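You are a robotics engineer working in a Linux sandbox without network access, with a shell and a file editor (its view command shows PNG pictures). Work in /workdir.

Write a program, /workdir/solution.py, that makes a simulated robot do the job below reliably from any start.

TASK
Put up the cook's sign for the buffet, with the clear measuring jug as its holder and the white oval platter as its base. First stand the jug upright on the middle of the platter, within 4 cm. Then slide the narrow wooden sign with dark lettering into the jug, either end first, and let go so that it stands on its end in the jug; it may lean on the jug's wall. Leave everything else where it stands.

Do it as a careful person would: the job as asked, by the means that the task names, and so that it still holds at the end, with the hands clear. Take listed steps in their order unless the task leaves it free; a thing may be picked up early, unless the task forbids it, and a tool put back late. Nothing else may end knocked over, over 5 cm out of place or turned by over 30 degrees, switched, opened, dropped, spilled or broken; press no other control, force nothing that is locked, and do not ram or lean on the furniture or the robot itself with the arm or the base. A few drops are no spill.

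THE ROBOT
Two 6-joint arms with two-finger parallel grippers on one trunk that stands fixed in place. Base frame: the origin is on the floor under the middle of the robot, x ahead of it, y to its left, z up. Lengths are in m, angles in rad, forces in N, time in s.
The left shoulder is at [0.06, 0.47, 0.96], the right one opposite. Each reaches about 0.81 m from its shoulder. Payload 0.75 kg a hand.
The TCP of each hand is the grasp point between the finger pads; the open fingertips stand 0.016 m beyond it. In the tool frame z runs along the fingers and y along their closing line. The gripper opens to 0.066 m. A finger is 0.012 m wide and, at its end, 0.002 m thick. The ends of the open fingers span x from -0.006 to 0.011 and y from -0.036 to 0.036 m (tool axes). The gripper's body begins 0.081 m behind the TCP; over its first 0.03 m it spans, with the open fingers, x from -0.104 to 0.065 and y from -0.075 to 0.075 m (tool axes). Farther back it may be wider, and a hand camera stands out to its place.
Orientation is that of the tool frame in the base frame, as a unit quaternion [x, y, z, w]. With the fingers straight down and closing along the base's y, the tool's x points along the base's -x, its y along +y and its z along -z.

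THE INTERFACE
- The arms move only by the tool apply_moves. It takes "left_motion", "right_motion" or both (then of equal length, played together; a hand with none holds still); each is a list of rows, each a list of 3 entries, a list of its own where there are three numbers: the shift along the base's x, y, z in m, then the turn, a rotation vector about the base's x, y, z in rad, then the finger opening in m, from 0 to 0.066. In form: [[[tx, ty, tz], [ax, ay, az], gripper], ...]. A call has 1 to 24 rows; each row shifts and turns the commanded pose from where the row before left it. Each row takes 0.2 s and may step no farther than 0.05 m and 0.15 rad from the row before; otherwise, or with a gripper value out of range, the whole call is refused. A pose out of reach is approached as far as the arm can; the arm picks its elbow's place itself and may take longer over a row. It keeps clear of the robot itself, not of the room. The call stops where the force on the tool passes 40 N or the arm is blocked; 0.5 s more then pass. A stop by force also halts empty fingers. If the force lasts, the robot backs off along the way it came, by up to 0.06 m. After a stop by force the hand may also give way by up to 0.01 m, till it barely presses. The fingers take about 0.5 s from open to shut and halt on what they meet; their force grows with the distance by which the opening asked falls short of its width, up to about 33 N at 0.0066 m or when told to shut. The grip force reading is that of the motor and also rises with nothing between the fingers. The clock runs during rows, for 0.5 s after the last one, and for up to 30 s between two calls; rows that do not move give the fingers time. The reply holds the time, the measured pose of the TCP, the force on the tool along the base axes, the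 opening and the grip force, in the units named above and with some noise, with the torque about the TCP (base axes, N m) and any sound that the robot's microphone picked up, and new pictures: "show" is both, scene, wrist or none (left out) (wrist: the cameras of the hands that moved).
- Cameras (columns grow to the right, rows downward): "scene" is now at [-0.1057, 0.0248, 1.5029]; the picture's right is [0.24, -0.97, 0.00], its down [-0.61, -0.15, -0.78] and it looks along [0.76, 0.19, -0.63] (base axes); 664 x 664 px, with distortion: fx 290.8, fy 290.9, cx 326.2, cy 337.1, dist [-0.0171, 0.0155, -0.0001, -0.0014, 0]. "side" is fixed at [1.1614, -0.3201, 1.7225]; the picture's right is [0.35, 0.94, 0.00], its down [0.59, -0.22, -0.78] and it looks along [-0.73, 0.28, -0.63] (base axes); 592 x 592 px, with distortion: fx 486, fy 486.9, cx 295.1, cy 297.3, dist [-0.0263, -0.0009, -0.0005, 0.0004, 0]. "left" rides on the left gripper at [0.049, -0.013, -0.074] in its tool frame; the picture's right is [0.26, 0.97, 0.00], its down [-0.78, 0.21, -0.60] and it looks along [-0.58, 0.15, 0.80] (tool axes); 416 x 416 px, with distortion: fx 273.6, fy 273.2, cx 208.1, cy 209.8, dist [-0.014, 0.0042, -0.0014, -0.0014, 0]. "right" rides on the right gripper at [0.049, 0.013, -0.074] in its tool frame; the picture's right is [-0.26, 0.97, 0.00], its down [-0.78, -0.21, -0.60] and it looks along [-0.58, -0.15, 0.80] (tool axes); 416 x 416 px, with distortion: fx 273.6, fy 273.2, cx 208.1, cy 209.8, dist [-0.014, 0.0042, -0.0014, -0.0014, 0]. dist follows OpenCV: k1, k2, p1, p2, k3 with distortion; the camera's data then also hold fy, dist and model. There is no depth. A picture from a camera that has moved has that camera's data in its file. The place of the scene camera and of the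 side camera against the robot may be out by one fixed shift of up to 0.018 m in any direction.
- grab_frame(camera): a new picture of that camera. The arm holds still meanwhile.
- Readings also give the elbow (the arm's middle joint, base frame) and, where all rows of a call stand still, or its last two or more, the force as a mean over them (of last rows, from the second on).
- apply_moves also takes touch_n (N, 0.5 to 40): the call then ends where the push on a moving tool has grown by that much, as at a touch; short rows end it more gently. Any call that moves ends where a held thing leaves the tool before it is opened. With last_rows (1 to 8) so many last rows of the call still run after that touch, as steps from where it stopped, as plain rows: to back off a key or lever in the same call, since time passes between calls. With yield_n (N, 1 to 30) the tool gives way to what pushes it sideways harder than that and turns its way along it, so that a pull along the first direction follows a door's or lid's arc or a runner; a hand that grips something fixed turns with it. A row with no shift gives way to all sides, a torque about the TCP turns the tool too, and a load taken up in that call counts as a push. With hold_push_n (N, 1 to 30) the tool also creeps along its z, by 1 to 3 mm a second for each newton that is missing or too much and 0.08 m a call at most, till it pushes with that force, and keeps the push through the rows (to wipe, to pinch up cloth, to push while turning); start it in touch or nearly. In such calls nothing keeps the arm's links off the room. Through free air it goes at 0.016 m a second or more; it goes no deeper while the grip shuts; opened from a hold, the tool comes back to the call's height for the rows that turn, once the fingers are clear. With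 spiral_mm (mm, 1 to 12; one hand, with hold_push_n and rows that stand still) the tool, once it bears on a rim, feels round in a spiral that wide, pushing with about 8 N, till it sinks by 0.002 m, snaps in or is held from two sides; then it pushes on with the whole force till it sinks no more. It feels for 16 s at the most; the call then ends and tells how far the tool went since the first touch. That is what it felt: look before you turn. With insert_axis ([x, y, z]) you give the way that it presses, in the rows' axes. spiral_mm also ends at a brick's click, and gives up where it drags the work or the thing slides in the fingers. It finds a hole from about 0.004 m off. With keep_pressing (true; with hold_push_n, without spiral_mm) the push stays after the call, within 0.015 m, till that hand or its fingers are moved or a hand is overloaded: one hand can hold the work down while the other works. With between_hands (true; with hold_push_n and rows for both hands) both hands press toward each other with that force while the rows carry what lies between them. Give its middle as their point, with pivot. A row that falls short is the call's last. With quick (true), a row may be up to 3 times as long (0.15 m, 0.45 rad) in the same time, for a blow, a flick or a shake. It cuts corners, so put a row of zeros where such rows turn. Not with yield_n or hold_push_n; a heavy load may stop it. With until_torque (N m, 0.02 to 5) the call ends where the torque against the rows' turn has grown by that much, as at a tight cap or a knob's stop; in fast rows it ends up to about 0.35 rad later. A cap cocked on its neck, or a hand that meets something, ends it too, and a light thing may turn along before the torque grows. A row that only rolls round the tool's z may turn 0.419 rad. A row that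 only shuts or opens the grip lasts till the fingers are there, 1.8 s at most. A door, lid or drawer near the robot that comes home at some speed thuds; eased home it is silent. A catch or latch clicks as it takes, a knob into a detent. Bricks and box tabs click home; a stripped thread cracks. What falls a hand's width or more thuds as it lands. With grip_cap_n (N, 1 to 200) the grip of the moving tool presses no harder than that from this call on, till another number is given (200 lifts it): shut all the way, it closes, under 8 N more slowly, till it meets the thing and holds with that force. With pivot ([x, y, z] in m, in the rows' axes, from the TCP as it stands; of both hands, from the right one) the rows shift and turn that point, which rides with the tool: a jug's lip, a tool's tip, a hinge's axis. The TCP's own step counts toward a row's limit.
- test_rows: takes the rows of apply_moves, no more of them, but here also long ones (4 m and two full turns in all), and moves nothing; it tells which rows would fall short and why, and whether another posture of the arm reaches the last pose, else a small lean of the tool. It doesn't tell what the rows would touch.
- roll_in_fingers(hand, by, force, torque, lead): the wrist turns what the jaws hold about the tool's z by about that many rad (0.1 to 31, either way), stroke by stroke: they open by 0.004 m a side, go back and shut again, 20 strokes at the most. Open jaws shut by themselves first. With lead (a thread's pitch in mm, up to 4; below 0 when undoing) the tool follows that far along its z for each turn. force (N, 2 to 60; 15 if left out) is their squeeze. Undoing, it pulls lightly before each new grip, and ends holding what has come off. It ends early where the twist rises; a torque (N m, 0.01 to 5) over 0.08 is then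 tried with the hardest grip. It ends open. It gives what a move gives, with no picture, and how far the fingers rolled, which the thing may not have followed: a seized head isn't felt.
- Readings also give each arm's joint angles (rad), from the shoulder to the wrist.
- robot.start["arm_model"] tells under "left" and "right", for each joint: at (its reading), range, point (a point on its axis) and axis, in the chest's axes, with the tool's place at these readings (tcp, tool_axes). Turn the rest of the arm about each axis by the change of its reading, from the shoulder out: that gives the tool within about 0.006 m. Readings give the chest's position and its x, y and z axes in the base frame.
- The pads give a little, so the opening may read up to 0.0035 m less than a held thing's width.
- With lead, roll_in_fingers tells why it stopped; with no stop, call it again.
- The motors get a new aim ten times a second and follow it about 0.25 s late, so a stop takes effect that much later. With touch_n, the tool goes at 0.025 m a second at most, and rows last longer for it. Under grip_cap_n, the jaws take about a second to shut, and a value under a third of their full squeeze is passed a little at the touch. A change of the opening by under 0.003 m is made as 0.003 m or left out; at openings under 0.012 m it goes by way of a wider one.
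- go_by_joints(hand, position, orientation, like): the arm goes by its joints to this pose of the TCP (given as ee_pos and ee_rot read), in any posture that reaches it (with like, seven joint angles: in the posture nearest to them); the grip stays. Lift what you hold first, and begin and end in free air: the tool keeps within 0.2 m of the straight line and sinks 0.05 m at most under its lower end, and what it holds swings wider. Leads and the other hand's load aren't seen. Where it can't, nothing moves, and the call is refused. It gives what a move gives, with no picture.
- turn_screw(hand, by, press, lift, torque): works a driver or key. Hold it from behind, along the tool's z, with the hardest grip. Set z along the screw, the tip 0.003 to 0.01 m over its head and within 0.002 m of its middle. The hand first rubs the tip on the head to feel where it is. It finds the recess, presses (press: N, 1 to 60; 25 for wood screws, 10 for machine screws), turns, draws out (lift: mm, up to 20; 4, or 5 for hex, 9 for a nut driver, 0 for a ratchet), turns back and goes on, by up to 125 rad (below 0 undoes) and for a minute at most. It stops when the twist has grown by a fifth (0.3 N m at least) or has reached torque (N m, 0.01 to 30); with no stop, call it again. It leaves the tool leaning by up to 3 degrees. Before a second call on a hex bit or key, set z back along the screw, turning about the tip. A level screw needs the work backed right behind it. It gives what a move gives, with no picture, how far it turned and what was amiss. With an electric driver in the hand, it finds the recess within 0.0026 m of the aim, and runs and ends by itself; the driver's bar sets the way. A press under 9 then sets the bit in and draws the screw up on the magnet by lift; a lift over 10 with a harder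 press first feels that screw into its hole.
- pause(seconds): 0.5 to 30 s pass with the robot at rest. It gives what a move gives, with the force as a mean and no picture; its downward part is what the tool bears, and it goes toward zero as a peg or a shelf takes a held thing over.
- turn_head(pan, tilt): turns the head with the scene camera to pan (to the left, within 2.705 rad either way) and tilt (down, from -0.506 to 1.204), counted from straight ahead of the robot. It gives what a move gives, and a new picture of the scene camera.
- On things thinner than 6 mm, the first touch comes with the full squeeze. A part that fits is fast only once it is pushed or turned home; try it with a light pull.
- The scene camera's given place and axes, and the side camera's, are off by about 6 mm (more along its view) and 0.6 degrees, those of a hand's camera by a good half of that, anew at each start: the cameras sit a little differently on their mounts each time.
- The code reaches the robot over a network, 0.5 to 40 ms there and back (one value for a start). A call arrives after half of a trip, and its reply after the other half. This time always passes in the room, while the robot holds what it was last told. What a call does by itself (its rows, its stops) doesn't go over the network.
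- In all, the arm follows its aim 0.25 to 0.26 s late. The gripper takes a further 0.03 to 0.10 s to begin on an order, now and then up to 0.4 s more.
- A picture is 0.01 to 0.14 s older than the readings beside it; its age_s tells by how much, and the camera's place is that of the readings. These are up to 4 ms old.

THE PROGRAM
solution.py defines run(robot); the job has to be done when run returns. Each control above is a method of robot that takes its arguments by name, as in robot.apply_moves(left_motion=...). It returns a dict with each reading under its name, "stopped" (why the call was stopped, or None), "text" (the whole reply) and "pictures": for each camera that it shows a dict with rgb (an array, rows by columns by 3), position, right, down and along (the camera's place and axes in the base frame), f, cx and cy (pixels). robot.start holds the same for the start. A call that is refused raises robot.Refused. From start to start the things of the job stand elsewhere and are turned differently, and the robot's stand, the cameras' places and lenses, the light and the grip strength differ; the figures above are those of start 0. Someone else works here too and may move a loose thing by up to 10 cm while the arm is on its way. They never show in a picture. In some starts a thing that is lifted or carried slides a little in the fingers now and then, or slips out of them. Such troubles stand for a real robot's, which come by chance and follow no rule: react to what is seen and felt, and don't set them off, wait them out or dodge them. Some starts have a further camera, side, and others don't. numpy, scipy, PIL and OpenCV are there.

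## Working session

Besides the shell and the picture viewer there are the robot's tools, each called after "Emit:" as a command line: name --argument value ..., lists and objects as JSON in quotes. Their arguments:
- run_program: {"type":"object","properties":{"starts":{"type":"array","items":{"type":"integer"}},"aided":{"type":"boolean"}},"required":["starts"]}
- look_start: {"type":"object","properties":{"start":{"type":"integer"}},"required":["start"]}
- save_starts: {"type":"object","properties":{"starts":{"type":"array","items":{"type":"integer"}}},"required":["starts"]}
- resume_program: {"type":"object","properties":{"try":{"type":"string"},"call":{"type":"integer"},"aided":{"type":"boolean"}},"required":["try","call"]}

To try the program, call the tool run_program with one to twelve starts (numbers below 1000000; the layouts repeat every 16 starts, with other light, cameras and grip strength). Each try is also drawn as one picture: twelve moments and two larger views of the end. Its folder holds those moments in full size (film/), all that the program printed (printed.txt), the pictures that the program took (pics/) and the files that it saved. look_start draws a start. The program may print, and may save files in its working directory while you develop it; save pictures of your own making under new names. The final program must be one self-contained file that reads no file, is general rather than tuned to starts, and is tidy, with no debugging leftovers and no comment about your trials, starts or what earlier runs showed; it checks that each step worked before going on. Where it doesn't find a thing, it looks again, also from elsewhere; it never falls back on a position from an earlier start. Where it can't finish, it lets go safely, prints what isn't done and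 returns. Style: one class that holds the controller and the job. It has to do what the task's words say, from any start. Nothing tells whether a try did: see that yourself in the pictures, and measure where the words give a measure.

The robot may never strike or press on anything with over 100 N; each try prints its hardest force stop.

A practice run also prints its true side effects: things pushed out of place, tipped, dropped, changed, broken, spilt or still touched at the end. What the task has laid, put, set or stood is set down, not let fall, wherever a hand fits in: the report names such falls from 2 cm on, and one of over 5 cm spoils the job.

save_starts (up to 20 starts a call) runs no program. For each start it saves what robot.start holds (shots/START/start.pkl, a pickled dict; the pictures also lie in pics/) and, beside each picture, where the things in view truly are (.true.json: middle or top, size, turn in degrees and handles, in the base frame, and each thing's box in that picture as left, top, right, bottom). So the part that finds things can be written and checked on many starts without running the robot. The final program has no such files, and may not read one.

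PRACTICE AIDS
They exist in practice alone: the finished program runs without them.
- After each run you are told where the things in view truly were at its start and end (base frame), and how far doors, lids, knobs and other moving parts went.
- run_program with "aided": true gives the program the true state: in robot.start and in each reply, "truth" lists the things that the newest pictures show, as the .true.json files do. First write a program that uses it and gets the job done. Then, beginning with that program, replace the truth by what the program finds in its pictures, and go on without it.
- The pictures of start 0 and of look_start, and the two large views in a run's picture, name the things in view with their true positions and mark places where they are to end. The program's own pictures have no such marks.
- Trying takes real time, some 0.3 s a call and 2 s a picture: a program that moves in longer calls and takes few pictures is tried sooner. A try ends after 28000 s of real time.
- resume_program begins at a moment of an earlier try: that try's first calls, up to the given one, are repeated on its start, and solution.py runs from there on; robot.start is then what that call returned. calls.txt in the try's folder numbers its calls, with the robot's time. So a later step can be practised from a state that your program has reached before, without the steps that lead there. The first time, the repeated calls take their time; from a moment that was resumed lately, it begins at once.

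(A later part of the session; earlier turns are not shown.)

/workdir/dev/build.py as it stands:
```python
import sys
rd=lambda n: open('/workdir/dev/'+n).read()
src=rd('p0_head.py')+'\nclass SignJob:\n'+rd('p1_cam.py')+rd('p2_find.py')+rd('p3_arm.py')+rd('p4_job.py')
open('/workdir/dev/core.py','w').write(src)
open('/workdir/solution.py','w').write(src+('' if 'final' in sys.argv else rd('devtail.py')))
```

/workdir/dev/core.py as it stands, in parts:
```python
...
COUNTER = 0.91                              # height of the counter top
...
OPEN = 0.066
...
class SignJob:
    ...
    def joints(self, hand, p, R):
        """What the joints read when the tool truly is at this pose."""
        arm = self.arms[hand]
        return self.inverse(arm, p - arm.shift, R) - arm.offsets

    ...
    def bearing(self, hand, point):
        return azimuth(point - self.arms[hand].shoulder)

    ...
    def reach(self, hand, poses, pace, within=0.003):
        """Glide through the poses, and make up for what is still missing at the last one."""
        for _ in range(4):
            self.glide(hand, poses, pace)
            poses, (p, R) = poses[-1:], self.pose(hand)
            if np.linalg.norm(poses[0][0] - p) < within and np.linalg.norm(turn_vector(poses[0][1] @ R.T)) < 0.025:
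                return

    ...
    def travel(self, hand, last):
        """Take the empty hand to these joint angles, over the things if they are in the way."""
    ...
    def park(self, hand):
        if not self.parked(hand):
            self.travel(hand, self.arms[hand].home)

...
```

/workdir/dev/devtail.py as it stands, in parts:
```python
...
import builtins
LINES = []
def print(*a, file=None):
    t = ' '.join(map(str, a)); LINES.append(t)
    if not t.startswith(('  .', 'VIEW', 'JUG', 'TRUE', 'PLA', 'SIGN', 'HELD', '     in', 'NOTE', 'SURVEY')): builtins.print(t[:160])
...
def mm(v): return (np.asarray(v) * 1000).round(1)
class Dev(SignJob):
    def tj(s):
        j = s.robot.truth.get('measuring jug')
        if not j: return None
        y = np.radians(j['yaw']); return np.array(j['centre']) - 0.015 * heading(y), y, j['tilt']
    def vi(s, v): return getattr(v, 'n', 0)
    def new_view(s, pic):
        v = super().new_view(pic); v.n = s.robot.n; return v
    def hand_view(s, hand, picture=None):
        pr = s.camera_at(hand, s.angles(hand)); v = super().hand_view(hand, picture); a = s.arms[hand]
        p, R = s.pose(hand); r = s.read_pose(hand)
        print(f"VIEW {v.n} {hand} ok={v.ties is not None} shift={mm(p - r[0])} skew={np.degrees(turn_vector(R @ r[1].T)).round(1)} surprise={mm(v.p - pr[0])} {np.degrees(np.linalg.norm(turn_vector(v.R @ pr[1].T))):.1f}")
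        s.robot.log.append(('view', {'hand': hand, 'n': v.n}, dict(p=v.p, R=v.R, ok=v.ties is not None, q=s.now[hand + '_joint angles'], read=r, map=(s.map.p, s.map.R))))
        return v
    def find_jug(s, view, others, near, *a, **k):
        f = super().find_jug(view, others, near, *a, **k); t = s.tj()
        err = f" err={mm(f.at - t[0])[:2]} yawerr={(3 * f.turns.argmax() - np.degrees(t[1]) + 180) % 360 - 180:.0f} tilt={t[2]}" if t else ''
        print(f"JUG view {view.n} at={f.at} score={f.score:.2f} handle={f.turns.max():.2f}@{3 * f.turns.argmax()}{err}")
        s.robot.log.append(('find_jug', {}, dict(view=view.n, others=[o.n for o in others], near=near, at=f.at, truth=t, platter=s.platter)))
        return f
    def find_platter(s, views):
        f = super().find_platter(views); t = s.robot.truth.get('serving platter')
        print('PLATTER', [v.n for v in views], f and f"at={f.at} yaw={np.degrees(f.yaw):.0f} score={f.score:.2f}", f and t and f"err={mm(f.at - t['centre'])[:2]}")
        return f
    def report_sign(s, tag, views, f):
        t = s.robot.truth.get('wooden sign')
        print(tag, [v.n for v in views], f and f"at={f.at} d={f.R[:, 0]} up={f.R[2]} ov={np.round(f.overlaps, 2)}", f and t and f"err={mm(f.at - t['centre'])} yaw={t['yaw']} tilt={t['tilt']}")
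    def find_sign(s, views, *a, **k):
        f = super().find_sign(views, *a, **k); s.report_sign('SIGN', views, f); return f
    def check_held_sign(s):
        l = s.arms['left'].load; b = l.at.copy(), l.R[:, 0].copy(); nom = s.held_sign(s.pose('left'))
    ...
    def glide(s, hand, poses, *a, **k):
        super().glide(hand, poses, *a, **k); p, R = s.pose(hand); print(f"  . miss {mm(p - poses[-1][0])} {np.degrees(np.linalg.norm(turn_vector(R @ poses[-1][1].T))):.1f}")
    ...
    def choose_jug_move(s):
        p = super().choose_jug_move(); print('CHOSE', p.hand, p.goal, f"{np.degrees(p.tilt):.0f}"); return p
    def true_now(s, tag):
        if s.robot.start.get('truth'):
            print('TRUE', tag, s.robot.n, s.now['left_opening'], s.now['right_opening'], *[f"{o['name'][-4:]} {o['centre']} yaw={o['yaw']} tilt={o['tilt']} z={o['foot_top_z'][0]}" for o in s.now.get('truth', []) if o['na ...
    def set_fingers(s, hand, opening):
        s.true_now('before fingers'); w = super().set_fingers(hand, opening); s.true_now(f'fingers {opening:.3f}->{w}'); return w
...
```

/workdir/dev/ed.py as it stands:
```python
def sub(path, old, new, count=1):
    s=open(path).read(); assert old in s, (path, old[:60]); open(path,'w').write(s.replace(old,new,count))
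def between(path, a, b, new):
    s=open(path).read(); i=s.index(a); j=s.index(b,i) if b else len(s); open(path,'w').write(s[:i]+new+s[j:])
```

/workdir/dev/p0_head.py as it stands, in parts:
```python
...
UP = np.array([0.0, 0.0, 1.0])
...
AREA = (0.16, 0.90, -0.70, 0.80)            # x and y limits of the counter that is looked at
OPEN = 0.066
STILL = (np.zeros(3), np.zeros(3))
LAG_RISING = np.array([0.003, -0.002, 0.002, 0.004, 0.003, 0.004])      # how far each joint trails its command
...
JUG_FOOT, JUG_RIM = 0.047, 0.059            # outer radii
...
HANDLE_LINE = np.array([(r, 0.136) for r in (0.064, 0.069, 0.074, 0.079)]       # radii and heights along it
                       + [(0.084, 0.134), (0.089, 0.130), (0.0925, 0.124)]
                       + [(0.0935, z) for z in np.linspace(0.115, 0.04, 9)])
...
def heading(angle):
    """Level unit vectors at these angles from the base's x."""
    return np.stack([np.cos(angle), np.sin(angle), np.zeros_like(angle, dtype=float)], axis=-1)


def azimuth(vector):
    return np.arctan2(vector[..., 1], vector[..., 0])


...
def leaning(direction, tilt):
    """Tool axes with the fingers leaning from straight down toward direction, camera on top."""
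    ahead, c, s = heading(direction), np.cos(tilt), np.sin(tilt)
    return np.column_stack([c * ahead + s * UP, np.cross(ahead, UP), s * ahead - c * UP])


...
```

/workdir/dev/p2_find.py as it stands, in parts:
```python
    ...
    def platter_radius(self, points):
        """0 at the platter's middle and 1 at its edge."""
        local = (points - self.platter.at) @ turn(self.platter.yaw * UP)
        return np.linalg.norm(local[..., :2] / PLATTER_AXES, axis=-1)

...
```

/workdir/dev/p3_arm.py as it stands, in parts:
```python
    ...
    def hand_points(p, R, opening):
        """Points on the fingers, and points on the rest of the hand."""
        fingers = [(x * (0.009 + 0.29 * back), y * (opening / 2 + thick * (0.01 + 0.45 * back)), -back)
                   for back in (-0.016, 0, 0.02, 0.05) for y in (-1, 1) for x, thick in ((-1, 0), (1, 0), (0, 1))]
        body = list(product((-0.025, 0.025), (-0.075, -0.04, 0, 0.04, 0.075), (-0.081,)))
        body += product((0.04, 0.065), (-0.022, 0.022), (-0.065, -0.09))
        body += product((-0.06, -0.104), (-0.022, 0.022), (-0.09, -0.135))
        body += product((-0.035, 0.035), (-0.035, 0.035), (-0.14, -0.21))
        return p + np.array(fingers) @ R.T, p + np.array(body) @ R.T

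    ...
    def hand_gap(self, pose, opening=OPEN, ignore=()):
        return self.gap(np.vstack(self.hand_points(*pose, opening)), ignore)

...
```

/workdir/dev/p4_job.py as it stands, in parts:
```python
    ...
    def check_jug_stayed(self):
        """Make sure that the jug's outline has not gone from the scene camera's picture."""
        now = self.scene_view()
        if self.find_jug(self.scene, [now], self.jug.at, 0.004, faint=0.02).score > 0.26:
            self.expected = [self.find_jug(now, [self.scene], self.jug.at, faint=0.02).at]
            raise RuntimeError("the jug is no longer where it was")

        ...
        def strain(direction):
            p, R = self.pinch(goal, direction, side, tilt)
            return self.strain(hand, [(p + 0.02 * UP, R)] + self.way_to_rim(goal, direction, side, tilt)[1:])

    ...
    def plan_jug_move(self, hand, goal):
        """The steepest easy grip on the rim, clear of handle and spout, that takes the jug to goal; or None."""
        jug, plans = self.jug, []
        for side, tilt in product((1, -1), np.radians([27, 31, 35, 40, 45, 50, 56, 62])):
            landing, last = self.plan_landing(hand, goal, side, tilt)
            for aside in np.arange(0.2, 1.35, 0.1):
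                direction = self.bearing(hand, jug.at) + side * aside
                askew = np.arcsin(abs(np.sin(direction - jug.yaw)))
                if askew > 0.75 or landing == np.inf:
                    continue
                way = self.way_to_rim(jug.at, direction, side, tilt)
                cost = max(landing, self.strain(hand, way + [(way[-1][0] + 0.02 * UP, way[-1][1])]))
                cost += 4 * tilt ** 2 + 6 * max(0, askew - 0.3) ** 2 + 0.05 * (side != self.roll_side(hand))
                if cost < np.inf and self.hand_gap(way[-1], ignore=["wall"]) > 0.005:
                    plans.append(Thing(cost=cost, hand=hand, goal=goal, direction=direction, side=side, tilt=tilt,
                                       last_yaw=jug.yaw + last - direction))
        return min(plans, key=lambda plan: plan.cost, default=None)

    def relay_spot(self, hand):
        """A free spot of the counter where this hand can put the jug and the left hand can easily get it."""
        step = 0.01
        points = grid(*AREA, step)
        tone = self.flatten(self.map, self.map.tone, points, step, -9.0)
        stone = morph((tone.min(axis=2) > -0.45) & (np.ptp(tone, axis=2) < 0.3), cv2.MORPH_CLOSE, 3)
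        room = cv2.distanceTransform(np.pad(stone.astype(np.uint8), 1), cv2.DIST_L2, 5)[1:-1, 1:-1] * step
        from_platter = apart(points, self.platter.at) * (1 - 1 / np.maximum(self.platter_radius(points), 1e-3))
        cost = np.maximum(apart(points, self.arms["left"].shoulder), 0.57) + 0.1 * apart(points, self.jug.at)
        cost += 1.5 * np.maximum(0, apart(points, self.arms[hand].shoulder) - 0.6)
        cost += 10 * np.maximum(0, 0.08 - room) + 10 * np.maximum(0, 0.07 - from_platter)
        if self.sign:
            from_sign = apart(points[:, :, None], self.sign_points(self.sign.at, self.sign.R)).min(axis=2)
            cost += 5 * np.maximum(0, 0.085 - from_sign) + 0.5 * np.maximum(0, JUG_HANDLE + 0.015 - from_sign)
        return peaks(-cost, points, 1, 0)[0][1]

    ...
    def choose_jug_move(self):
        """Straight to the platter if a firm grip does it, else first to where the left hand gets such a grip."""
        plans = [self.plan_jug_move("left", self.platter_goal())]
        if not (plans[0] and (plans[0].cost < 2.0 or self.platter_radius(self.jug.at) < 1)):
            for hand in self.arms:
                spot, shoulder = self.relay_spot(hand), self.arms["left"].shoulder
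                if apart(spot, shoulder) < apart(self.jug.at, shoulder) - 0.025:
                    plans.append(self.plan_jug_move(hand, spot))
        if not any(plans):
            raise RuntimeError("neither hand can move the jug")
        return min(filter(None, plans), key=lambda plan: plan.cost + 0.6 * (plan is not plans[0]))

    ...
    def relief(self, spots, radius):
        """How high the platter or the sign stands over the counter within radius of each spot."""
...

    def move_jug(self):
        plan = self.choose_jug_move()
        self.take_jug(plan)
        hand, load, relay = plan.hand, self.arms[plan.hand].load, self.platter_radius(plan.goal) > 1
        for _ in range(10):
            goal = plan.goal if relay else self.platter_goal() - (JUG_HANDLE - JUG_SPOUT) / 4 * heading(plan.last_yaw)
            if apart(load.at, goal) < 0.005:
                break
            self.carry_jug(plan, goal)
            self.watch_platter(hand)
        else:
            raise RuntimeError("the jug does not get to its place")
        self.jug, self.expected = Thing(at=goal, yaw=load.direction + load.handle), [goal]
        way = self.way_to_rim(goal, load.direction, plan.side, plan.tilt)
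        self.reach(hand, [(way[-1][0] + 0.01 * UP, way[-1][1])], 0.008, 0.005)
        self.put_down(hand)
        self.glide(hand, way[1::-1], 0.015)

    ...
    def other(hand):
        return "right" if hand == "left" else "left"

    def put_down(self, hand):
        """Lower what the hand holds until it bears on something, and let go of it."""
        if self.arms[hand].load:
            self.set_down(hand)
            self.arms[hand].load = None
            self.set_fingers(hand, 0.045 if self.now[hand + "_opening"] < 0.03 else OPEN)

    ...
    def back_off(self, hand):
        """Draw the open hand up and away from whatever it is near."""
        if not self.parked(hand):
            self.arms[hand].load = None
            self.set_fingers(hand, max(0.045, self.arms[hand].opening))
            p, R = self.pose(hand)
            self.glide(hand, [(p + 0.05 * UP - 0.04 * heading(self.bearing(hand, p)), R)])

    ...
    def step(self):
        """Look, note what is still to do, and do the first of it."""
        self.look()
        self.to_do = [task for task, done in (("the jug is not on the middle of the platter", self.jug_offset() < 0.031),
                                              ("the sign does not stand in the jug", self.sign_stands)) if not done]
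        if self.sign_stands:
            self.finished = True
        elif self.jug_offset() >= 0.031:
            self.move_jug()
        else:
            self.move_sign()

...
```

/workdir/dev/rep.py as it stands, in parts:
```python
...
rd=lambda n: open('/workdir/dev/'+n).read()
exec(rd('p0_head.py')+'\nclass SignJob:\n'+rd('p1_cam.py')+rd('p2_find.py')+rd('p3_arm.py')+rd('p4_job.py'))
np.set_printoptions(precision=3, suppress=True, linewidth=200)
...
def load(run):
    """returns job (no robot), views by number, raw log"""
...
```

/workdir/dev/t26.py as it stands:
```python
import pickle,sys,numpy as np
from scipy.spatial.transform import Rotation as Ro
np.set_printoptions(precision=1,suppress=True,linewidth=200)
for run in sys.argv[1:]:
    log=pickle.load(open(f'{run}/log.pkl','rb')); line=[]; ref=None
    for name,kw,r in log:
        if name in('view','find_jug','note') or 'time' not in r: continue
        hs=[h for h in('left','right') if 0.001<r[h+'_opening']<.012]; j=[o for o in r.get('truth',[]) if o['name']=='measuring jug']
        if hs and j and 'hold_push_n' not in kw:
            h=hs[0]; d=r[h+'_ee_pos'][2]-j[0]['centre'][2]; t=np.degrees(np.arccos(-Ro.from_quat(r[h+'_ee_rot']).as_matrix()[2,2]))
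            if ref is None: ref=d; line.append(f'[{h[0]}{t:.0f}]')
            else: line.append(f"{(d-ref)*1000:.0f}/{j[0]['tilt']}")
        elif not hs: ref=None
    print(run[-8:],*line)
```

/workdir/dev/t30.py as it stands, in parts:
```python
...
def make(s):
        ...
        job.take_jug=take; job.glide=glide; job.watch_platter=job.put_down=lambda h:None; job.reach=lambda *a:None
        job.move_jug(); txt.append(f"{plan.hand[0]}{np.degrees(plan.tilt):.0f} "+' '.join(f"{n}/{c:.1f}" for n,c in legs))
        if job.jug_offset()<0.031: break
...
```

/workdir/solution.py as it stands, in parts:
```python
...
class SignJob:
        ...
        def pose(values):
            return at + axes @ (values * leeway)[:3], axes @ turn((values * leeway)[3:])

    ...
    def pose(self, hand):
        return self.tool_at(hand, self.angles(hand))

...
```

```bash
cd /workdir; grep -v '^VIEW\|^JUG\|miss' runs/013_start96/full.txt | cut -c1-210 | head -70; python3 dev/t26.py runs/013_*
```

```text
PLATTER [1] at=[0.616 0.32  0.916] yaw=90 score=0.74 err=[-4.  0.]
SIGN [1] at=[0.427 0.229 0.932] d=[-0.393  0.92   0.001] up=[ 0.001 -0.     1.   ] ov=[0.95] err=[-1.7  0.7  0.3] yaw=113.0 tilt=0
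  . 2 go_by left t=3.6 p=[0.4471,0.3197,1.1685] F=[-11.9,6.7,-9.6] o=0.0659 q=[0.44,-0.0,0.0,1.26,-0.15,1.52,-1.39]  
  . 3 go_by left t=5.4 p=[0.4608,0.0583,1.1739] F=[-11.5,16.5,-10.8] o=0.0659 q=[0.89,0.33,0.0,0.94,-0.29,1.13,-2.77]  
  . 5 go_by left t=7.2 p=[0.4343,0.0302,1.1629] F=[-9.6,19.9,-11.6] o=0.0659 q=[1.09,0.43,0.0,0.87,-0.72,1.27,-2.24]  
  . 7 go_by left t=9.7 p=[0.4245,0.0482,1.1535] F=[8.1,-18.1,5.7] o=0.0659 q=[1.05,0.19,0.0,1.32,-0.75,0.89,-2.26]  
  . 9 go_by left t=12.9 p=[0.447,0.0633,1.137] F=[-11.0,14.3,-9.4] o=0.0659 q=[0.94,0.23,0.0,1.24,-0.46,0.94,-1.05]  
  . 10 go_by left t=14.5 p=[0.4642,0.0727,1.1343] F=[-12.9,13.6,-10.1] o=0.0659 q=[0.83,0.26,0.0,1.15,-0.17,0.99,0.16]  
  . 11 go_by left t=16.1 p=[0.4795,0.0794,1.1412] F=[-13.7,11.0,-9.2] o=0.0659 q=[0.72,0.3,0.0,1.07,0.11,1.03,1.37]  
  . 12 go_by left t=17.7 p=[0.4945,0.0858,1.1625] F=[-17.3,10.9,-11.0] o=0.0659 q=[0.61,0.33,0.0,0.99,0.38,1.08,2.6]  
SURVEY left [0.536 0.004] [4, 6, 8, 13] [ 0.528 -0.005] yaw=264 err=[-0.3 -2.3] 1
PLATTER [1, 4, 6, 8, 13] at=[0.62  0.32  0.916] yaw=90 score=0.80 err=[0. 0.]
SIGN standing [1, 4, 6, 8, 13] None None
SIGN [1] at=[0.428 0.228 0.932] d=[-0.394  0.919  0.   ] up=[0. 0. 1.] ov=[0.95] err=[-0.9  0.   0.4] yaw=113.0 tilt=0
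NOTE look offset=0.353 stands=False t=17.7
PLAN jug left [0.62  0.32  0.916] cost=3.09 tilt=45 aside=-0.50 side=-1 askew=22
PLAN jug left [0.42 0.03 0.91] cost=3.09 tilt=45 aside=-0.50 side=-1 askew=22
PLAN jug right [0.4  0.02 0.91] cost=2.70 tilt=40 aside=0.50 side=1 askew=11
CHOSE left [0.62  0.32  0.916] 45
  . 14 go_by left t=21.6 p=[0.461,0.0283,1.1094] F=[-9.4,8.5,-3.2] o=0.0659 q=[0.7,0.43,0.0,0.99,0.45,1.09,2.46]  
  . 16 apply left t=23.4 p=[0.4725,-0.0102,1.0761] F=[-16.3,17.3,-7.1] o=0.0659 q=[0.75,0.57,0.0,0.86,0.42,1.06,2.49]  
NOTE stayed?
Trouble: the jug is no longer where it was
TRUE before fingers 17 0.0659 0.0659  jug [0.597, -0.006, 0.982] yaw=-98.0 tilt=0 z=0.91 sign [0.429, 0.228, 0.932] yaw=113.0 tilt=0 z=0.91
  . 18 apply left t=25.2 p=[0.473,-0.0108,1.0754] F=[-14.6,15.6,-6.5] o=0.0659 q=[0.75,0.58,0.0,0.86,0.42,1.06,2.49]  
TRUE fingers 0.066->0.0659 18 0.0659 0.0659  jug [0.597, -0.006, 0.982] yaw=-98.0 tilt=0 z=0.91 sign [0.429, 0.228, 0.932] yaw=113.0 tilt=0 z=0.91
  . 19 apply left t=26.6 p=[0.4483,0.0203,1.1253] F=[18.4,-17.7,7.6] o=0.0659 q=[0.74,0.42,0.0,0.94,0.4,1.12,2.52]  
  . 20 go_by left t=28.3 p=[0.4391,0.2808,1.1535] F=[15.8,-7.6,8.5] o=0.0659 q=[0.37,0.03,0.0,1.27,0.2,1.51,1.26]  
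  . 21 go_by left t=29.9 p=[0.297,0.4704,1.1607] F=[10.6,-1.4,8.0] o=0.0659 q=[-0.0,-0.35,0.0,1.58,0.0,1.91,-0.01]  
PLATTER [22] at=[0.62  0.32  0.916] yaw=90 score=0.78 err=[0. 0.]
SIGN [22] at=[0.429 0.228 0.932] d=[-0.389  0.921  0.   ] up=[ 0. -0.  1.] ov=[0.95] err=[-0.5 -0.5  0.4] yaw=113.0 tilt=0
  . 23 go_by left t=32.6 p=[0.4699,0.3292,1.1627] F=[-11.9,5.8,-10.1] o=0.0659 q=[0.42,0.02,0.0,1.26,-0.18,1.45,-1.36]  
  . 24 go_by left t=34.3 p=[0.5089,0.0613,1.1598] F=[-13.7,16.1,-9.0] o=0.0659 q=[0.84,0.38,0.0,0.96,-0.37,0.97,-2.72]  
  . 26 go_by left t=36.2 p=[0.4767,0.0291,1.1451] F=[-10.8,20.9,-8.7] o=0.0659 q=[1.05,0.48,0.0,0.93,-0.9,1.13,-2.09]  
  . 28 go_by left t=38.4 p=[0.4926,0.0482,1.1514] F=[13.4,-20.2,7.8] o=0.0659 q=[0.94,0.37,0.0,1.07,-0.68,0.93,-2.35]  
SURVEY left [0.597 0.007] [25, 27, 29] [0.6   0.004] yaw=261 err=[ 0.5 -4.7] -1
PLATTER [22, 25, 27, 29] at=[0.62  0.32  0.916] yaw=90 score=0.78 err=[0. 0.]
SIGN standing [22, 25, 27, 29] None None
SIGN [22] at=[0.429 0.228 0.932] d=[-0.389  0.921  0.   ] up=[ 0. -0.  1.] ov=[0.95] err=[-0.5 -0.5  0.4] yaw=113.0 tilt=0
NOTE look offset=0.331 stands=False t=38.4
PLAN jug left [0.62  0.32  0.916] cost=5.69 tilt=62 aside=-0.60 side=-1 askew=24
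PLAN jug left [0.42 0.03 0.91] cost=5.69 tilt=62 aside=-0.60 side=-1 askew=24
PLAN jug right [0.4  0.02 0.91] cost=5.41 tilt=62 aside=0.40 side=1 askew=17
CHOSE left [0.62  0.32  0.916] 62
  . 30 go_by left t=42.8 p=[0.4869,0.0588,1.1717] F=[3.9,-4.9,-3.1] o=0.0659 q=[0.81,0.3,0.0,1.03,-0.17,0.92,-0.88]  
  . 31 go_by left t=44.6 p=[0.4727,0.0644,1.2272] F=[2.8,-3.2,-4.9] o=0.0659 q=[0.68,0.25,0.0,1.0,0.34,0.93,0.6]  
  . 32 go_by left t=46.4 p=[0.4569,0.083,1.3175] F=[0.6,-1.0,-6.0] o=0.0659 q=[0.56,0.18,0.0,0.97,0.84,0.92,2.09]  
  . 33 go_by left t=47.6 p=[0.5351,0.0356,1.1055] F=[3.0,-1.6,6.5] o=0.0659 q=[0.55,0.54,0.0,0.98,0.86,0.92,2.07]  
  . 35 apply left t=49.5 p=[0.5449,-0.0039,1.0711] F=[-20.9,15.5,-5.1] o=0.0659 q=[0.61,0.69,0.0,0.83,0.82,0.88,2.13]  
  . 36 apply left t=50.2 p=[0.5452,-0.0035,1.0749] F=[25.8,-16.6,4.4] o=0.0659 q=[0.61,0.68,0.0,0.83,0.81,0.87,2.13]  
NOTE stayed?
  . 38 apply left t=51.7 p=[0.5496,-0.0281,1.0435] F=[-22.4,17.8,-4.3] o=0.0659 q=[0.64,0.78,0.0,0.75,0.82,0.85,2.14]  
  . 39 apply left t=52.5 p=[0.5504,-0.0268,1.0428] F=[21.1,-16.3,0.7] o=0.0659 q=[0.64,0.78,0.0,0.76,0.81,0.84,2.13]  
  . 40 apply left t=53.4 p=[0.5507,-0.0254,1.0465] F=[-0.8,-0.7,-7.4] o=0.0659 q=[0.63,0.78,0.0,0.75,0.81,0.85,2.14]  
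TRUE before fingers 40 0.0659 0.0659  jug [0.597, -0.006, 0.982] yaw=-98.0 tilt=0 z=0.91 sign [0.429, 0.228, 0.932] yaw=113.0 tilt=0 z=0.91
  . 41 apply left t=55.1 p=[0.5519,-0.0234,1.0536] F=[22.3,-14.2,2.2] o=0.0062 q=[0.63,0.77,0.0,0.75,0.81,0.85,2.13]  
TRUE fingers 0.000->0.0062 41 0.0062 0.0659  jug [0.6, -0.019, 0.983] yaw=-110.0 tilt=1 z=0.909 sign [0.429, 0.228, 0.932] yaw=113.0 tilt=0 z=0.91
  . 42 apply left t=55.9 p=[0.5501,-0.0252,1.0537] F=[-23.5,17.4,-5.2] o=0.0059 q=[0.64,0.78,0.0,0.73,0.8,0.86,2.15]  
  . 43 apply left t=57.1 p=[0.5644,0.0174,1.0574] F=[24.1,-15.5,2.9] o=0.0057 q=[0.57,0.66,0.0,0.92,0.85,0.8,2.07]  
TRUE carried 43 0.0057 0.0659  jug [0.614, 0.013, 0.985] yaw=-119.0 tilt=2 z=0.909 sign [0.429, 0.228, 0.932] yaw=113.0 tilt=0 z=0.91
PLATTER [44, 45] None None
  . 46 apply left t=59.4 p=[0.5686,0.0225,1.0852] F=[-13.1,8.5,-5.9] o=0.0 q=[0.56,0.66,0.0,0.83,0.78,0.86,2.18]  stopped in row 4 (left hand): the held thing left the tool; the commanded pose is now the measur
  . key stopped in row 4 (left hand) the held thing left the tool; the commanded pose is now the measured one
Trouble: the jug slipped out of the left hand
TRUE before fingers 46 0.0 0.0659  jug [0.598, 0.015, 0.982] yaw=-125.0 tilt=0 z=0.91 sign [0.429, 0.228, 0.932] yaw=113.0 tilt=0 z=0.91
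  . 47 apply left t=61.3 p=[0.5685,0.0225,1.0851] F=[4.5,-1.7,1.7] o=0.0452 q=[0.56,0.66,0.0,0.83,0.78,0.86,2.17]  
TRUE fingers 0.045->0.0452 47 0.0452 0.0659  jug [0.598, 0.015, 0.982] yaw=-125.0 tilt=0 z=0.91 sign [0.429, 0.228, 0.932] yaw=113.0 tilt=0 z=0.91
  . 48 apply left t=62.9 p=[0.5374,0.05,1.155] F=[21.3,-14.0,6.8] o=0.0452 q=[0.55,0.48,0.0,0.92,0.76,0.92,2.21]  
  . 49 go_by left t=64.5 p=[0.4668,0.28,1.1458] F=[16.7,-5.6,7.4] o=0.0452 q=[0.27,0.07,0.0,1.29,0.38,1.41,1.11]  
  . 50 go_by left t=66.0 p=[0.2971,0.4704,1.1611] F=[11.1,-0.3,7.8] o=0.0452 q=[-0.0,-0.35,0.0,1.59,0.0,1.9,-0.01]  
start100 [r40] 1/4 -2/7 -1/7 [l28] 2/6 2/6 1/6 1/6 1/6 1/6 1/6 0/6 0/5
start101 [r27] 2/4 1/5 2/4 [l29] 3/3 4/3 4/3 4/3 5/3 5/4 5/4 5/4 5/4
start102 [r26] -0/2 0/2 -0/2 [l25] 0/1 0/1 1/3 1/3 1/3 2/2 2/2 2/3 2/3
start103 [r50] 2/2 5/2 6/2 [l27] 1/2 1/1 1/2 2/2 1/2 2/2 2/1 2/1 2/1 2/1
_start96 [l61] 0/1 2/2
_start97 [l27] -0/1 0/1 -1/1 -1/1 -1/1 -0/1 -2/1 -1/1 -0/1 -1/1
_start98 [r31] 6/5 8/7 8/7 [l28] 2/2 2/2 1/2 0/3 1/3 2/2 1/2
_start99 [r29] 4/4 5/5 6/5 [l33] 1/1 -1/1 19/2 -0/3 -5/4 0/3 0/4 -1/4 0/4 -1/4 -1/4
```

```bash
cd /workdir/dev; python3 - <<'E'
from ed import *
f='p4_job.py'
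sub(f,"if askew > 0.75 or landing == np.inf:","if askew > 1.15 or landing == np.inf:")
sub(f,'''if cost < np.inf and self.hand_gap(way[-1], ignore=["wall"]) > 0.005:''','''if cost < np.inf and min(self.hand_gap(way[-1], gape, ["wall"]) for gape in (OPEN, 0.03, 0.005)) > 0.003:''')
sub(f,"key=lambda plan: plan.cost + 0.6 * (plan is not plans[0]))","key=lambda plan: plan.cost + (0.6 if plan is not plans[0] else 5 * (plan.tilt > 0.72)))")
sub('p3_arm.py',"for back in (-0.016, 0, 0.02, 0.05)","for back in np.linspace(-0.016, 0.064, 6)")
E
cat > t32.py <<'E'
from t30 import *
job=make(0)
for x,y in ((.56,0),(.6,0),(.63,0),(.66,0),(.607,.027),(.64,.05),(.68,.05),(.68,-.05),(.66,-.12)):
    out=[]
    for yaw in range(0,360,20):
        job.jug=Thing(at=np.array([x,y,COUNTER]),yaw=np.radians(yaw))
        try:
            p=job.choose_jug_move(); out.append(f"{p.hand[0]}{'D' if job.platter_radius(p.goal)<1 else ''}{np.degrees(p.tilt):.0f}/{np.degrees(np.arcsin(abs(np.sin(p.direction-job.jug.yaw)))):.0f}")
        except RuntimeError: out.append('--')
    print(x,y,*out,flush=True)
E
python3 t32.py
```

```text
0.56 0 l50/20 r50/0 r50/20 r50/6 r50/14 l50/14 l50/6 l50/32 l50/0 l50/20 r50/0 r50/32 r50/6 r50/14 l50/14 l50/6 l50/20 l50/0
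0.6 0 l62/18 r62/4 -- r62/2 r62/16 l62/16 l62/2 l62/30 l62/4 l62/18 r62/4 r62/30 r62/2 r62/16 l62/16 l62/2 -- l62/4
0.63 0 -- -- -- -- -- -- -- -- -- -- -- -- -- -- -- -- -- --
0.66 0 -- -- -- -- -- -- -- -- -- -- -- -- -- -- -- -- -- --
0.607 0.027 l56/16 l56/25 l56/45 -- l56/27 l56/18 l56/2 l56/30 l56/4 l56/16 l56/25 -- l62/41 l56/27 l56/18 l56/2 l56/24 l56/4
0.64 0.05 l62/19 l62/27 l62/42 -- -- l62/21 l62/7 l62/33 l62/1 l62/19 l62/27 -- -- l62/30 l62/21 l62/7 -- l62/1
0.68 0.05 -- -- -- -- -- -- -- -- -- -- -- -- -- -- -- -- -- --
0.68 -0.05 -- -- -- -- -- -- -- -- -- -- -- -- -- -- -- -- -- --
0.66 -0.12 r50/7 r50/13 r50/13 r50/7 r50/21 r56/30 r62/44 r56/30 r50/22 r50/7 r56/7 r56/7 r50/7 r50/21 r56/30 r62/44 r56/30 r50/22
```

```bash
cd /workdir; cat > dev/t33.py <<'E'
import pickle,sys,glob,numpy as np
np.set_printoptions(precision=3,suppress=True)
for run in sorted(sum((glob.glob(f'runs/{a}*') for a in sys.argv[1:]),[])):
    try: log=pickle.load(open(f'{run}/log.pkl','rb'))
    except Exception: continue
    first={}; out={}
    for name,kw,r in log:
        if name in('view','find_jug','note') or not isinstance(r,dict): continue
        if any(r.get(h+'_opening',1)<0.03 for h in('left','right')): break
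        for o in r.get('truth') or []:
            c=np.array(o['centre'][:2]); first.setdefault(o['name'],c)
            if np.linalg.norm(c-first[o['name']])>0.01: out[o['name']]=c
    for n,c in out.items(): print(run[5:],n,first[n],c-first[n],round(np.linalg.norm(c-first[n]),3),'reach',round(min(np.linalg.norm(c-[.06,y]) for y in(.47,-.47)),3))
E
python3 dev/t33.py 0
```

```text
Traceback (most recent call last):
  File "/workdir/dev/t33.py", line 7, in <module>
    for name,kw,r in log:
        ^^^^^^^^^
ValueError: not enough values to unpack (expected 3, got 2)
```

```bash
cd /workdir; sed -i 's/    for name,kw,r in log:/    for e in log:\n        name,r=e[0],e[-1]/' dev/t33.py; python3 dev/t33.py 0; python3 - <<'E'
import sys; sys.path.insert(0,'/workdir/dev')
from t30 import *
j=make(0); a=j.arms['left']; print(a.upper,a.fore,a.palm,a.straight,a.limits)
E
```

```text
003_start0 measuring jug [ 0.527 -0.018] [0.094 0.337] 0.35 reach 0.581
003_start0 wooden sign [0.429 0.228] [0.02  0.072] 0.075 reach 0.425
007_start0 measuring jug [ 0.527 -0.018] [ 0.094 -0.024] 0.097 reach 0.706
008_start9 measuring jug [ 0.423 -0.077] [0.022 0.094] 0.097 reach 0.595
009_start2 paper towel [ 0.831 -0.108] [0.01  0.013] 0.016 reach 0.866
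009_start2 measuring jug [ 0.535 -0.098] [0.035 0.073] 0.081 reach 0.677
009_start4 paper towel [ 0.881 -0.058] [0.01  0.013] 0.016 reach 0.933
009_start7 paper towel [ 0.931 -0.008] [0.01  0.013] 0.016 reach 0.996
010_start3 measuring jug [ 0.47  -0.159] [ 0.034 -0.052] 0.062 reach 0.514
010_start7 paper towel [ 0.931 -0.008] [0.01  0.013] 0.016 reach 0.996
011_start0 measuring jug [ 0.527 -0.018] [0.059 0.03 ] 0.066 reach 0.697
011_start0 paper towel [ 0.931 -0.008] [0.01  0.013] 0.016 reach 0.996
011_start10 measuring jug [ 0.422 -0.227] [ 0.006 -0.056] 0.056 reach 0.413
011_start11 green tomato slice [0.6   0.559] [-0.007  0.085] 0.085 reach 0.561
011_start11 paper towel [ 0.831 -0.208] [0.01  0.013] 0.016 reach 0.828
011_start14 paper towel [ 0.881 -0.158] [0.01  0.013] 0.016 reach 0.892
013_start100 paper towel [ 0.881 -0.058] [0.01  0.013] 0.016 reach 0.933
013_start103 paper towel [ 0.931 -0.008] [0.01  0.013] 0.016 reach 0.996
013_start96 measuring jug [ 0.527 -0.018] [0.07  0.012] 0.071 reach 0.71
013_start96 paper towel [ 0.931 -0.008] [0.01  0.013] 0.016 reach 0.996
013_start98 paper towel [ 0.831 -0.108] [0.01  0.013] 0.016 reach 0.866
0.3058809735828628 0.2999736821789538 0.19970643454831394 0.1957793410183063 [[-3.054  3.054]
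 [-1.815  1.222]
 [ 0.035  3.107]
 [-3.054  3.054]
 [-1.833  2.199]
 [-3.054  3.054]]
```

```bash
cd /workdir/dev; python3 - <<'E'
from ed import *
f='p4_job.py'
sub(f,"plans.append(Thing(cost=cost, hand=hand, goal=goal, direction=direction, side=side, tilt=tilt,\n                                       last_yaw=jug.yaw + last - direction))",
"plans.append(Thing(cost=cost, action=self.move_jug, hand=hand, goal=goal, direction=direction,\n                                       side=side, tilt=tilt, last_yaw=jug.yaw + last - direction))")
sub(f,"    def relay_spot(",'''    def plan_jug_pull(self, hand, goal):
        """A grip on the handle, which reaches farther than one on the rim, to drag the jug toward goal; or None."""
        bar = self.jug.at + HANDLE_LINE[-1, 0] * heading(self.jug.yaw) + 0.1 * UP
        shifts = np.linspace(0, 0.1, 6)[:, None] * heading(azimuth(goal - self.jug.at))
        plans = []
        for aside, tilt in product(np.linspace(-0.6, 0.6, 9), np.radians([55, 65, 75])):
            R = leaning(self.bearing(hand, bar) + aside + np.pi, -tilt)
            way, pull = [(bar - back * R[:, 2], R) for back in (0.09, 0.05, 0.025, 0)], [(bar + shift, R) for shift in shifts]
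            cost = 3.4 + self.strain(hand, way + pull)
            if cost < np.inf:
                room = min([self.hand_gap(pose, AJAR, ["handle"]) for pose in way]
                           + [self.hand_gap(pose, AJAR, ["handle", "wall", "spout"]) - 0.005 for pose in pull])
                if room > 0 and self.relief(self.jug.at + shifts, JUG_FOOT)[1:].max() < 0.001:
                    plans.append(Thing(cost=cost + 30 * max(0, 0.012 - room), action=self.pull_jug, hand=hand, way=way, pull=pull))
        return min(plans, key=lambda plan: plan.cost, default=None)

    def relay_spot(''')
sub(f,"                    plans.append(self.plan_jug_move(hand, spot))","                    plans += [self.plan_jug_move(hand, spot), self.plan_jug_pull(hand, spot)]")
sub(f,'''    def move_jug(self):
        plan = self.choose_jug_move()
''','''    def pull_jug(self, plan):
        hand, (p, R) = plan.hand, plan.pull[-1]
        self.park(self.other(hand))
        self.travel(hand, self.joints(hand, *plan.way[0]))
        self.arms[hand].opening = AJAR
        self.reach(hand, plan.way[1:2], 0.015, 0.004)
        self.check_jug_stayed()
        self.reach(hand, plan.way[2:], 0.012)
        if not 0.008 < self.set_fingers(hand, 0.0) < 0.03:
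            raise RuntimeError("the fingers did not get the jug's handle")
        self.jug.at = self.jug.at + p - plan.pull[0][0]
        self.expected = [self.jug.at]
        self.glide(hand, plan.pull[1:], 0.012)
        self.set_fingers(hand, AJAR)
        self.glide(hand, [(p - 0.07 * R[:, 2], R)], 0.015)

    def move_jug(self, plan):
''')
sub(f,"            self.move_jug()\n","            plan = self.choose_jug_move()\n            plan.action(plan)\n")
sub(f,"self.set_fingers(hand, 0.045 if self.now","self.set_fingers(hand, AJAR if self.now")
sub(f,"max(0.045, self.arms[hand].opening)","max(AJAR, self.arms[hand].opening)")
sub('p0_head.py',"OPEN = 0.066\n","OPEN, AJAR = 0.066, 0.045                   # openings of the fingers\n")
sub('devtail.py','''print('CHOSE', p.hand, p.goal, f"{np.degrees(p.tilt):.0f}"); return p''','''print('CHOSE', p.hand, *([p.goal, f"{np.degrees(p.tilt):.0f}"] if hasattr(p, 'tilt') else ['pull', p.cost, p.way[0][1][:, 2]])); return p''')
sub('t30.py',"job.move_jug();","job.move_jug(plan);")
sub('t32.py',"p=job.choose_jug_move(); out.append(","p=job.choose_jug_move(); out.append(f'{p.hand[0]}P{np.degrees(np.arccos(-p.way[0][1][2,2])):.0f}' if hasattr(p,'way') else ")
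E
python3 t32.py
```

```text
0.56 0 l50/20 r50/0 lP75 lP65 lP55 lP55 lP55 lP55 lP55 lP55 lP55 rP55 rP75 rP75 rP55 rP65 rP75 l50/0
0.6 0 l62/18 r62/4 lP75 lP75 lP65 lP55 lP55 lP55 lP55 lP55 lP55 rP55 rP75 rP75 rP65 rP75 rP75 l62/4
0.63 0 -- -- -- lP75 lP75 lP65 lP55 lP55 lP55 lP55 lP75 rP55 rP55 rP65 rP75 rP75 -- --
0.66 0 -- -- -- lP75 lP75 lP75 lP65 lP65 lP55 lP55 rP65 rP65 rP55 rP75 rP75 rP75 -- --
0.607 0.027 l56/16 l56/25 lP75 lP75 lP55 lP55 lP55 lP55 lP55 lP55 lP55 rP55 rP75 rP75 rP75 rP75 l56/24 l56/4
0.64 0.05 l62/19 l62/27 lP75 lP75 lP65 lP55 lP55 lP55 lP55 lP55 lP55 rP65 rP55 rP75 rP75 rP75 -- l62/1
0.68 0.05 -- -- -- lP75 lP75 lP65 lP55 lP55 lP55 lP55 lP65 rP75 rP75 rP75 -- -- -- --
0.68 -0.05 -- -- -- -- -- lP75 lP75 lP75 rP75 rP65 rP55 rP55 rP55 rP65 rP75 rP75 -- --
0.66 -0.12 r50/7 r50/13 r50/13 r50/7 r50/21 r56/30 rP75 rP65 rP55 rP55 rP55 rP55 rP55 rP55 rP65 rP75 r56/30 r50/22
```

```bash
cd /workdir/dev; python3 - <<'E'
from ed import *
d='devtail.py'
sub(d,"class Dev(SignJob):\n",'''class Dev(SignJob):
    pulls = 0; injected = False; held_rows = 0
    def plan_jug_pull(s, hand, goal):
        p = super().plan_jug_pull(hand, goal)
        print('PLAN pull', hand, p and f"cost={p.cost:.2f}")
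        if p and TEST == 'pull' and not s.pulls: p.cost -= 4
        return p
    def pull_jug(s, plan):
        s.pulls += 1; super().pull_jug(plan); s.true_now('pulled')
    def command(s, hand, rows, **o):
        arm = s.arms[hand]
        if arm.load and arm.load.name == TEST and hand == 'left' and not s.injected and not o:
            when = np.random.default_rng(int(s.robot.start['pictures']['scene']['rgb'].sum())).integers(*WHEN) - s.held_rows
            s.held_rows += len(rows)
            if when < len(rows):
                s.injected = True
                if when > 0: super().command(hand, rows[:when])
                s.true_now('INJECT'); print('INJECT at row', s.held_rows - len(rows) + when, s.pose(hand)[0])
                w = s.now[hand + '_opening'] + 0.008; z = [[0, 0, 0], [0, 0, 0]]
                s.robot.apply_moves(**{hand + '_motion': [z + [w]] * 3 + [z + [0.0]] * 3})
                rows = rows[when:]
        super().command(hand, rows, **o)
''')
sub(d,"LINES = []\n","LINES = []\nTEST, WHEN = '@TEST@', (0, 1)\n")
sub('build.py',"rd('devtail.py')","rd('devtail.py').replace('@TEST@', (sys.argv[1:] + [''])[0]).replace('(0, 1)\\n', (sys.argv[2:] + ['(0, 1)'])[0] + '\\n', 1)")
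E
python3 build.py pull; grep -n "^TEST" ../solution.py
```

```text
1245:TEST, WHEN = 'pull', (0, 1)
```

Emit:
run_program --starts '[96,103,100,104]' --aided true

```text
start 96: the program ran to its end; ended at 154 s after 108 calls; force stops 0; side effects: none; picture: runs/014_start96/film.png
truly, at the start (base frame, m): measuring jug middle [0.527, -0.018, 0.982], turned -97.0 degrees; serving platter middle [0.62, 0.32, 0.924], turned -90.0 degrees; wooden sign middle [0.429, 0.228, 0.932], turned 113.0 degrees; dial middle [0.67, -0.41, 0.958], turned to 0.0 degrees (shut 0.0, open 355.0); kitchen timer middle [0.67, -0.41, 0.927], turned -105.0 degrees
truly, at the end (base frame, m): measuring jug middle [0.627, 0.309, 0.989], turned -74.0 degrees; serving platter middle [0.62, 0.32, 0.924], turned -90.0 degrees; wooden sign middle [0.626, 0.321, 1.005], turned -66.0 degrees; dial middle [0.67, -0.41, 0.958], turned to 0.0 degrees (shut 0.0, open 355.0)
truly, parts that move: dial turns from 0 (shut) to 355 (open) degrees: 0 at the start, 0 to 0 on the way, 0 at the end; pan unit drawer slides from 0 (shut) to 495 (open) mm: 0 at the start, 0 to 0 on the way, 0 at the end; tongs lock ring slides from 0 (shut) to 13 (open) mm: -0 at the start, -0 to -0 on the way, -0 at the end; top linen unit drawer slides from 0 (shut) to 495 (open) mm: 0 at the start, 0 to 0 on the way, 0 at the end; ketchup bottle flip lid turns from 0 (shut) to 150 (open) degrees: -0 at the start, -0 to -0 on the way, -0 at the end; second linen unit drawer slides from 0 (shut) to 495 (open) mm: 0 at the start, 0 to 0 on the way, 0 at the end; heat dial turns from 0 (shut) to 220 (open) degrees: 40 at the start, 40 to 40 on the way, 40 at the end
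CHOSE right pull -0.6000000000000001 [ 0.234  0.785 -0.574]
CHOSE left [0.62  0.32  0.916] 27
Done.
cpu 25.909795426

start 103: the program ran to its end; ended at 134 s after 98 calls; force stops 0; side effects: none; picture: runs/014_start103/film.png
truly, at the start (base frame, m): measuring jug middle [0.574, 0.002, 0.982], turned 42.0 degrees; serving platter middle [0.604, 0.323, 0.924], turned 81.0 degrees; wooden sign middle [0.381, 0.374, 0.932], turned 81.0 degrees; dial middle [0.67, -0.41, 0.958], turned to 0.0 degrees (shut 0.0, open 355.0); kitchen timer middle [0.67, -0.41, 0.927], turned -105.0 degrees
truly, at the end (base frame, m): measuring jug middle [0.622, 0.335, 0.989], turned 47.0 degrees; serving platter middle [0.604, 0.323, 0.924], turned 81.0 degrees; wooden sign middle [0.608, 0.322, 1.005], turned 56.0 degrees; dial middle [0.67, -0.41, 0.958], turned to 0.0 degrees (shut 0.0, open 355.0); kitchen timer middle [0.67, -0.41, 0.927], turned -105.0 degrees
truly, parts that move: dial turns from 0 (shut) to 355 (open) degrees: 0 at the start, 0 to 0 on the way, 0 at the end; ketchup bottle flip lid turns from 0 (shut) to 150 (open) degrees: -0 at the start, -0 to -0 on the way, -0 at the end; top linen unit drawer slides from 0 (shut) to 495 (open) mm: 0 at the start, 0 to 0 on the way, 0 at the end; tongs lock ring slides from 0 (shut) to 13 (open) mm: -0 at the start, -0 to -0 on the way, -0 at the end; pan unit drawer slides from 0 (shut) to 495 (open) mm: 0 at the start, 0 to 0 on the way, 0 at the end; heat dial turns from 0 (shut) to 220 (open) degrees: 40 at the start, 40 to 40 on the way, 40 at the end; second linen unit drawer slides from 0 (shut) to 495 (open) mm: 0 at the start, 0 to 0 on the way, 0 at the end
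CHOSE left pull -0.5212280327826511 [ 0.324 -0.91  -0.259]
CHOSE left [0.6   0.324 0.916] 27
Done.
cpu 21.766186824

start 100: the program ran to its end; ended at 215 s after 155 calls; force stops 0; side effects: none; picture: runs/014_start100/film.png
truly, at the start (base frame, m): measuring jug middle [0.55, -0.008, 0.982], turned 66.0 degrees; serving platter middle [0.551, 0.352, 0.924], turned 100.0 degrees; wooden sign middle [0.359, 0.186, 0.932], turned 89.0 degrees; dial middle [0.62, -0.46, 0.958], turned to 0.0 degrees (shut 0.0, open 355.0); kitchen timer middle [0.62, -0.46, 0.927], turned -105.0 degrees
truly, at the end (base frame, m): measuring jug middle [0.557, 0.347, 0.989], turned 118.0 degrees; serving platter middle [0.551, 0.352, 0.924], turned 99.0 degrees; wooden sign middle [0.561, 0.337, 1.005], turned 179.0 degrees; dial middle [0.62, -0.46, 0.958], turned to 0.0 degrees (shut 0.0, open 355.0); kitchen timer middle [0.62, -0.46, 0.927], turned -105.0 degrees
truly, parts that move: dial turns from 0 (shut) to 355 (open) degrees: 0 at the start, 0 to 0 on the way, 0 at the end; ketchup bottle flip lid turns from 0 (shut) to 150 (open) degrees: -0 at the start, -0 to -0 on the way, -0 at the end; top linen unit drawer slides from 0 (shut) to 495 (open) mm: 0 at the start, 0 to 0 on the way, 0 at the end; tongs lock ring slides from 0 (shut) to 13 (open) mm: -0 at the start, -0 to -0 on the way, -0 at the end; heat dial turns from 0 (shut) to 220 (open) degrees: 40 at the start, 40 to 40 on the way, 40 at the end; pan unit drawer slides from 0 (shut) to 495 (open) mm: 0 at the start, 0 to 0 on the way, 0 at the end; second linen unit drawer slides from 0 (shut) to 495 (open) mm: 0 at the start, 0 to 0 on the way, 0 at the end
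CHOSE left pull -0.6000000000000001 [ 0.253 -0.779 -0.574]
Trouble: the jug is no longer where it was
CHOSE right [ 0.36 -0.01  0.91] 31
CHOSE left [0.56  0.356 0.916] 27
Trouble: the platter has moved
CHOSE left [0.56  0.352 0.916] 27
Done.
cpu 38.801647112

start 104: the program ran to its end; ended at 141 s after 101 calls; force stops 0; side effects: none; picture: runs/014_start104/film.png
truly, at the start (base frame, m): measuring jug middle [0.44, -0.118, 0.982], turned 127.0 degrees; serving platter middle [0.596, 0.267, 0.924], turned 92.0 degrees; wooden sign middle [0.388, 0.214, 0.932], turned -56.0 degrees; dial middle [0.67, -0.46, 0.958], turned to 0.0 degrees (shut 0.0, open 355.0); kitchen timer middle [0.67, -0.46, 0.927], turned -105.0 degrees
truly, at the end (base frame, m): measuring jug middle [0.603, 0.272, 0.989], turned -177.0 degrees; serving platter middle [0.596, 0.267, 0.924], turned 92.0 degrees; wooden sign middle [0.617, 0.273, 1.005], turned 4.0 degrees; dial middle [0.67, -0.46, 0.958], turned to 0.0 degrees (shut 0.0, open 355.0); kitchen timer middle [0.67, -0.46, 0.927], turned -105.0 degrees
truly, parts that move: dial turns from 0 (shut) to 355 (open) degrees: 0 at the start, 0 to 0 on the way, 0 at the end; top linen unit drawer slides from 0 (shut) to 495 (open) mm: 0 at the start, 0 to 0 on the way, 0 at the end; tongs lock ring slides from 0 (shut) to 13 (open) mm: -0 at the start, -0 to -0 on the way, -0 at the end; pan unit drawer slides from 0 (shut) to 495 (open) mm: 0 at the start, 0 to 0 on the way, 0 at the end; heat dial turns from 0 (shut) to 220 (open) degrees: 40 at the start, 40 to 40 on the way, 40 at the end
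CHOSE left pull -0.6000000000000001 [-0.033 -0.818 -0.574]
CHOSE left [0.596 0.264 0.916] 35
Done.
cpu 23.666049421
```

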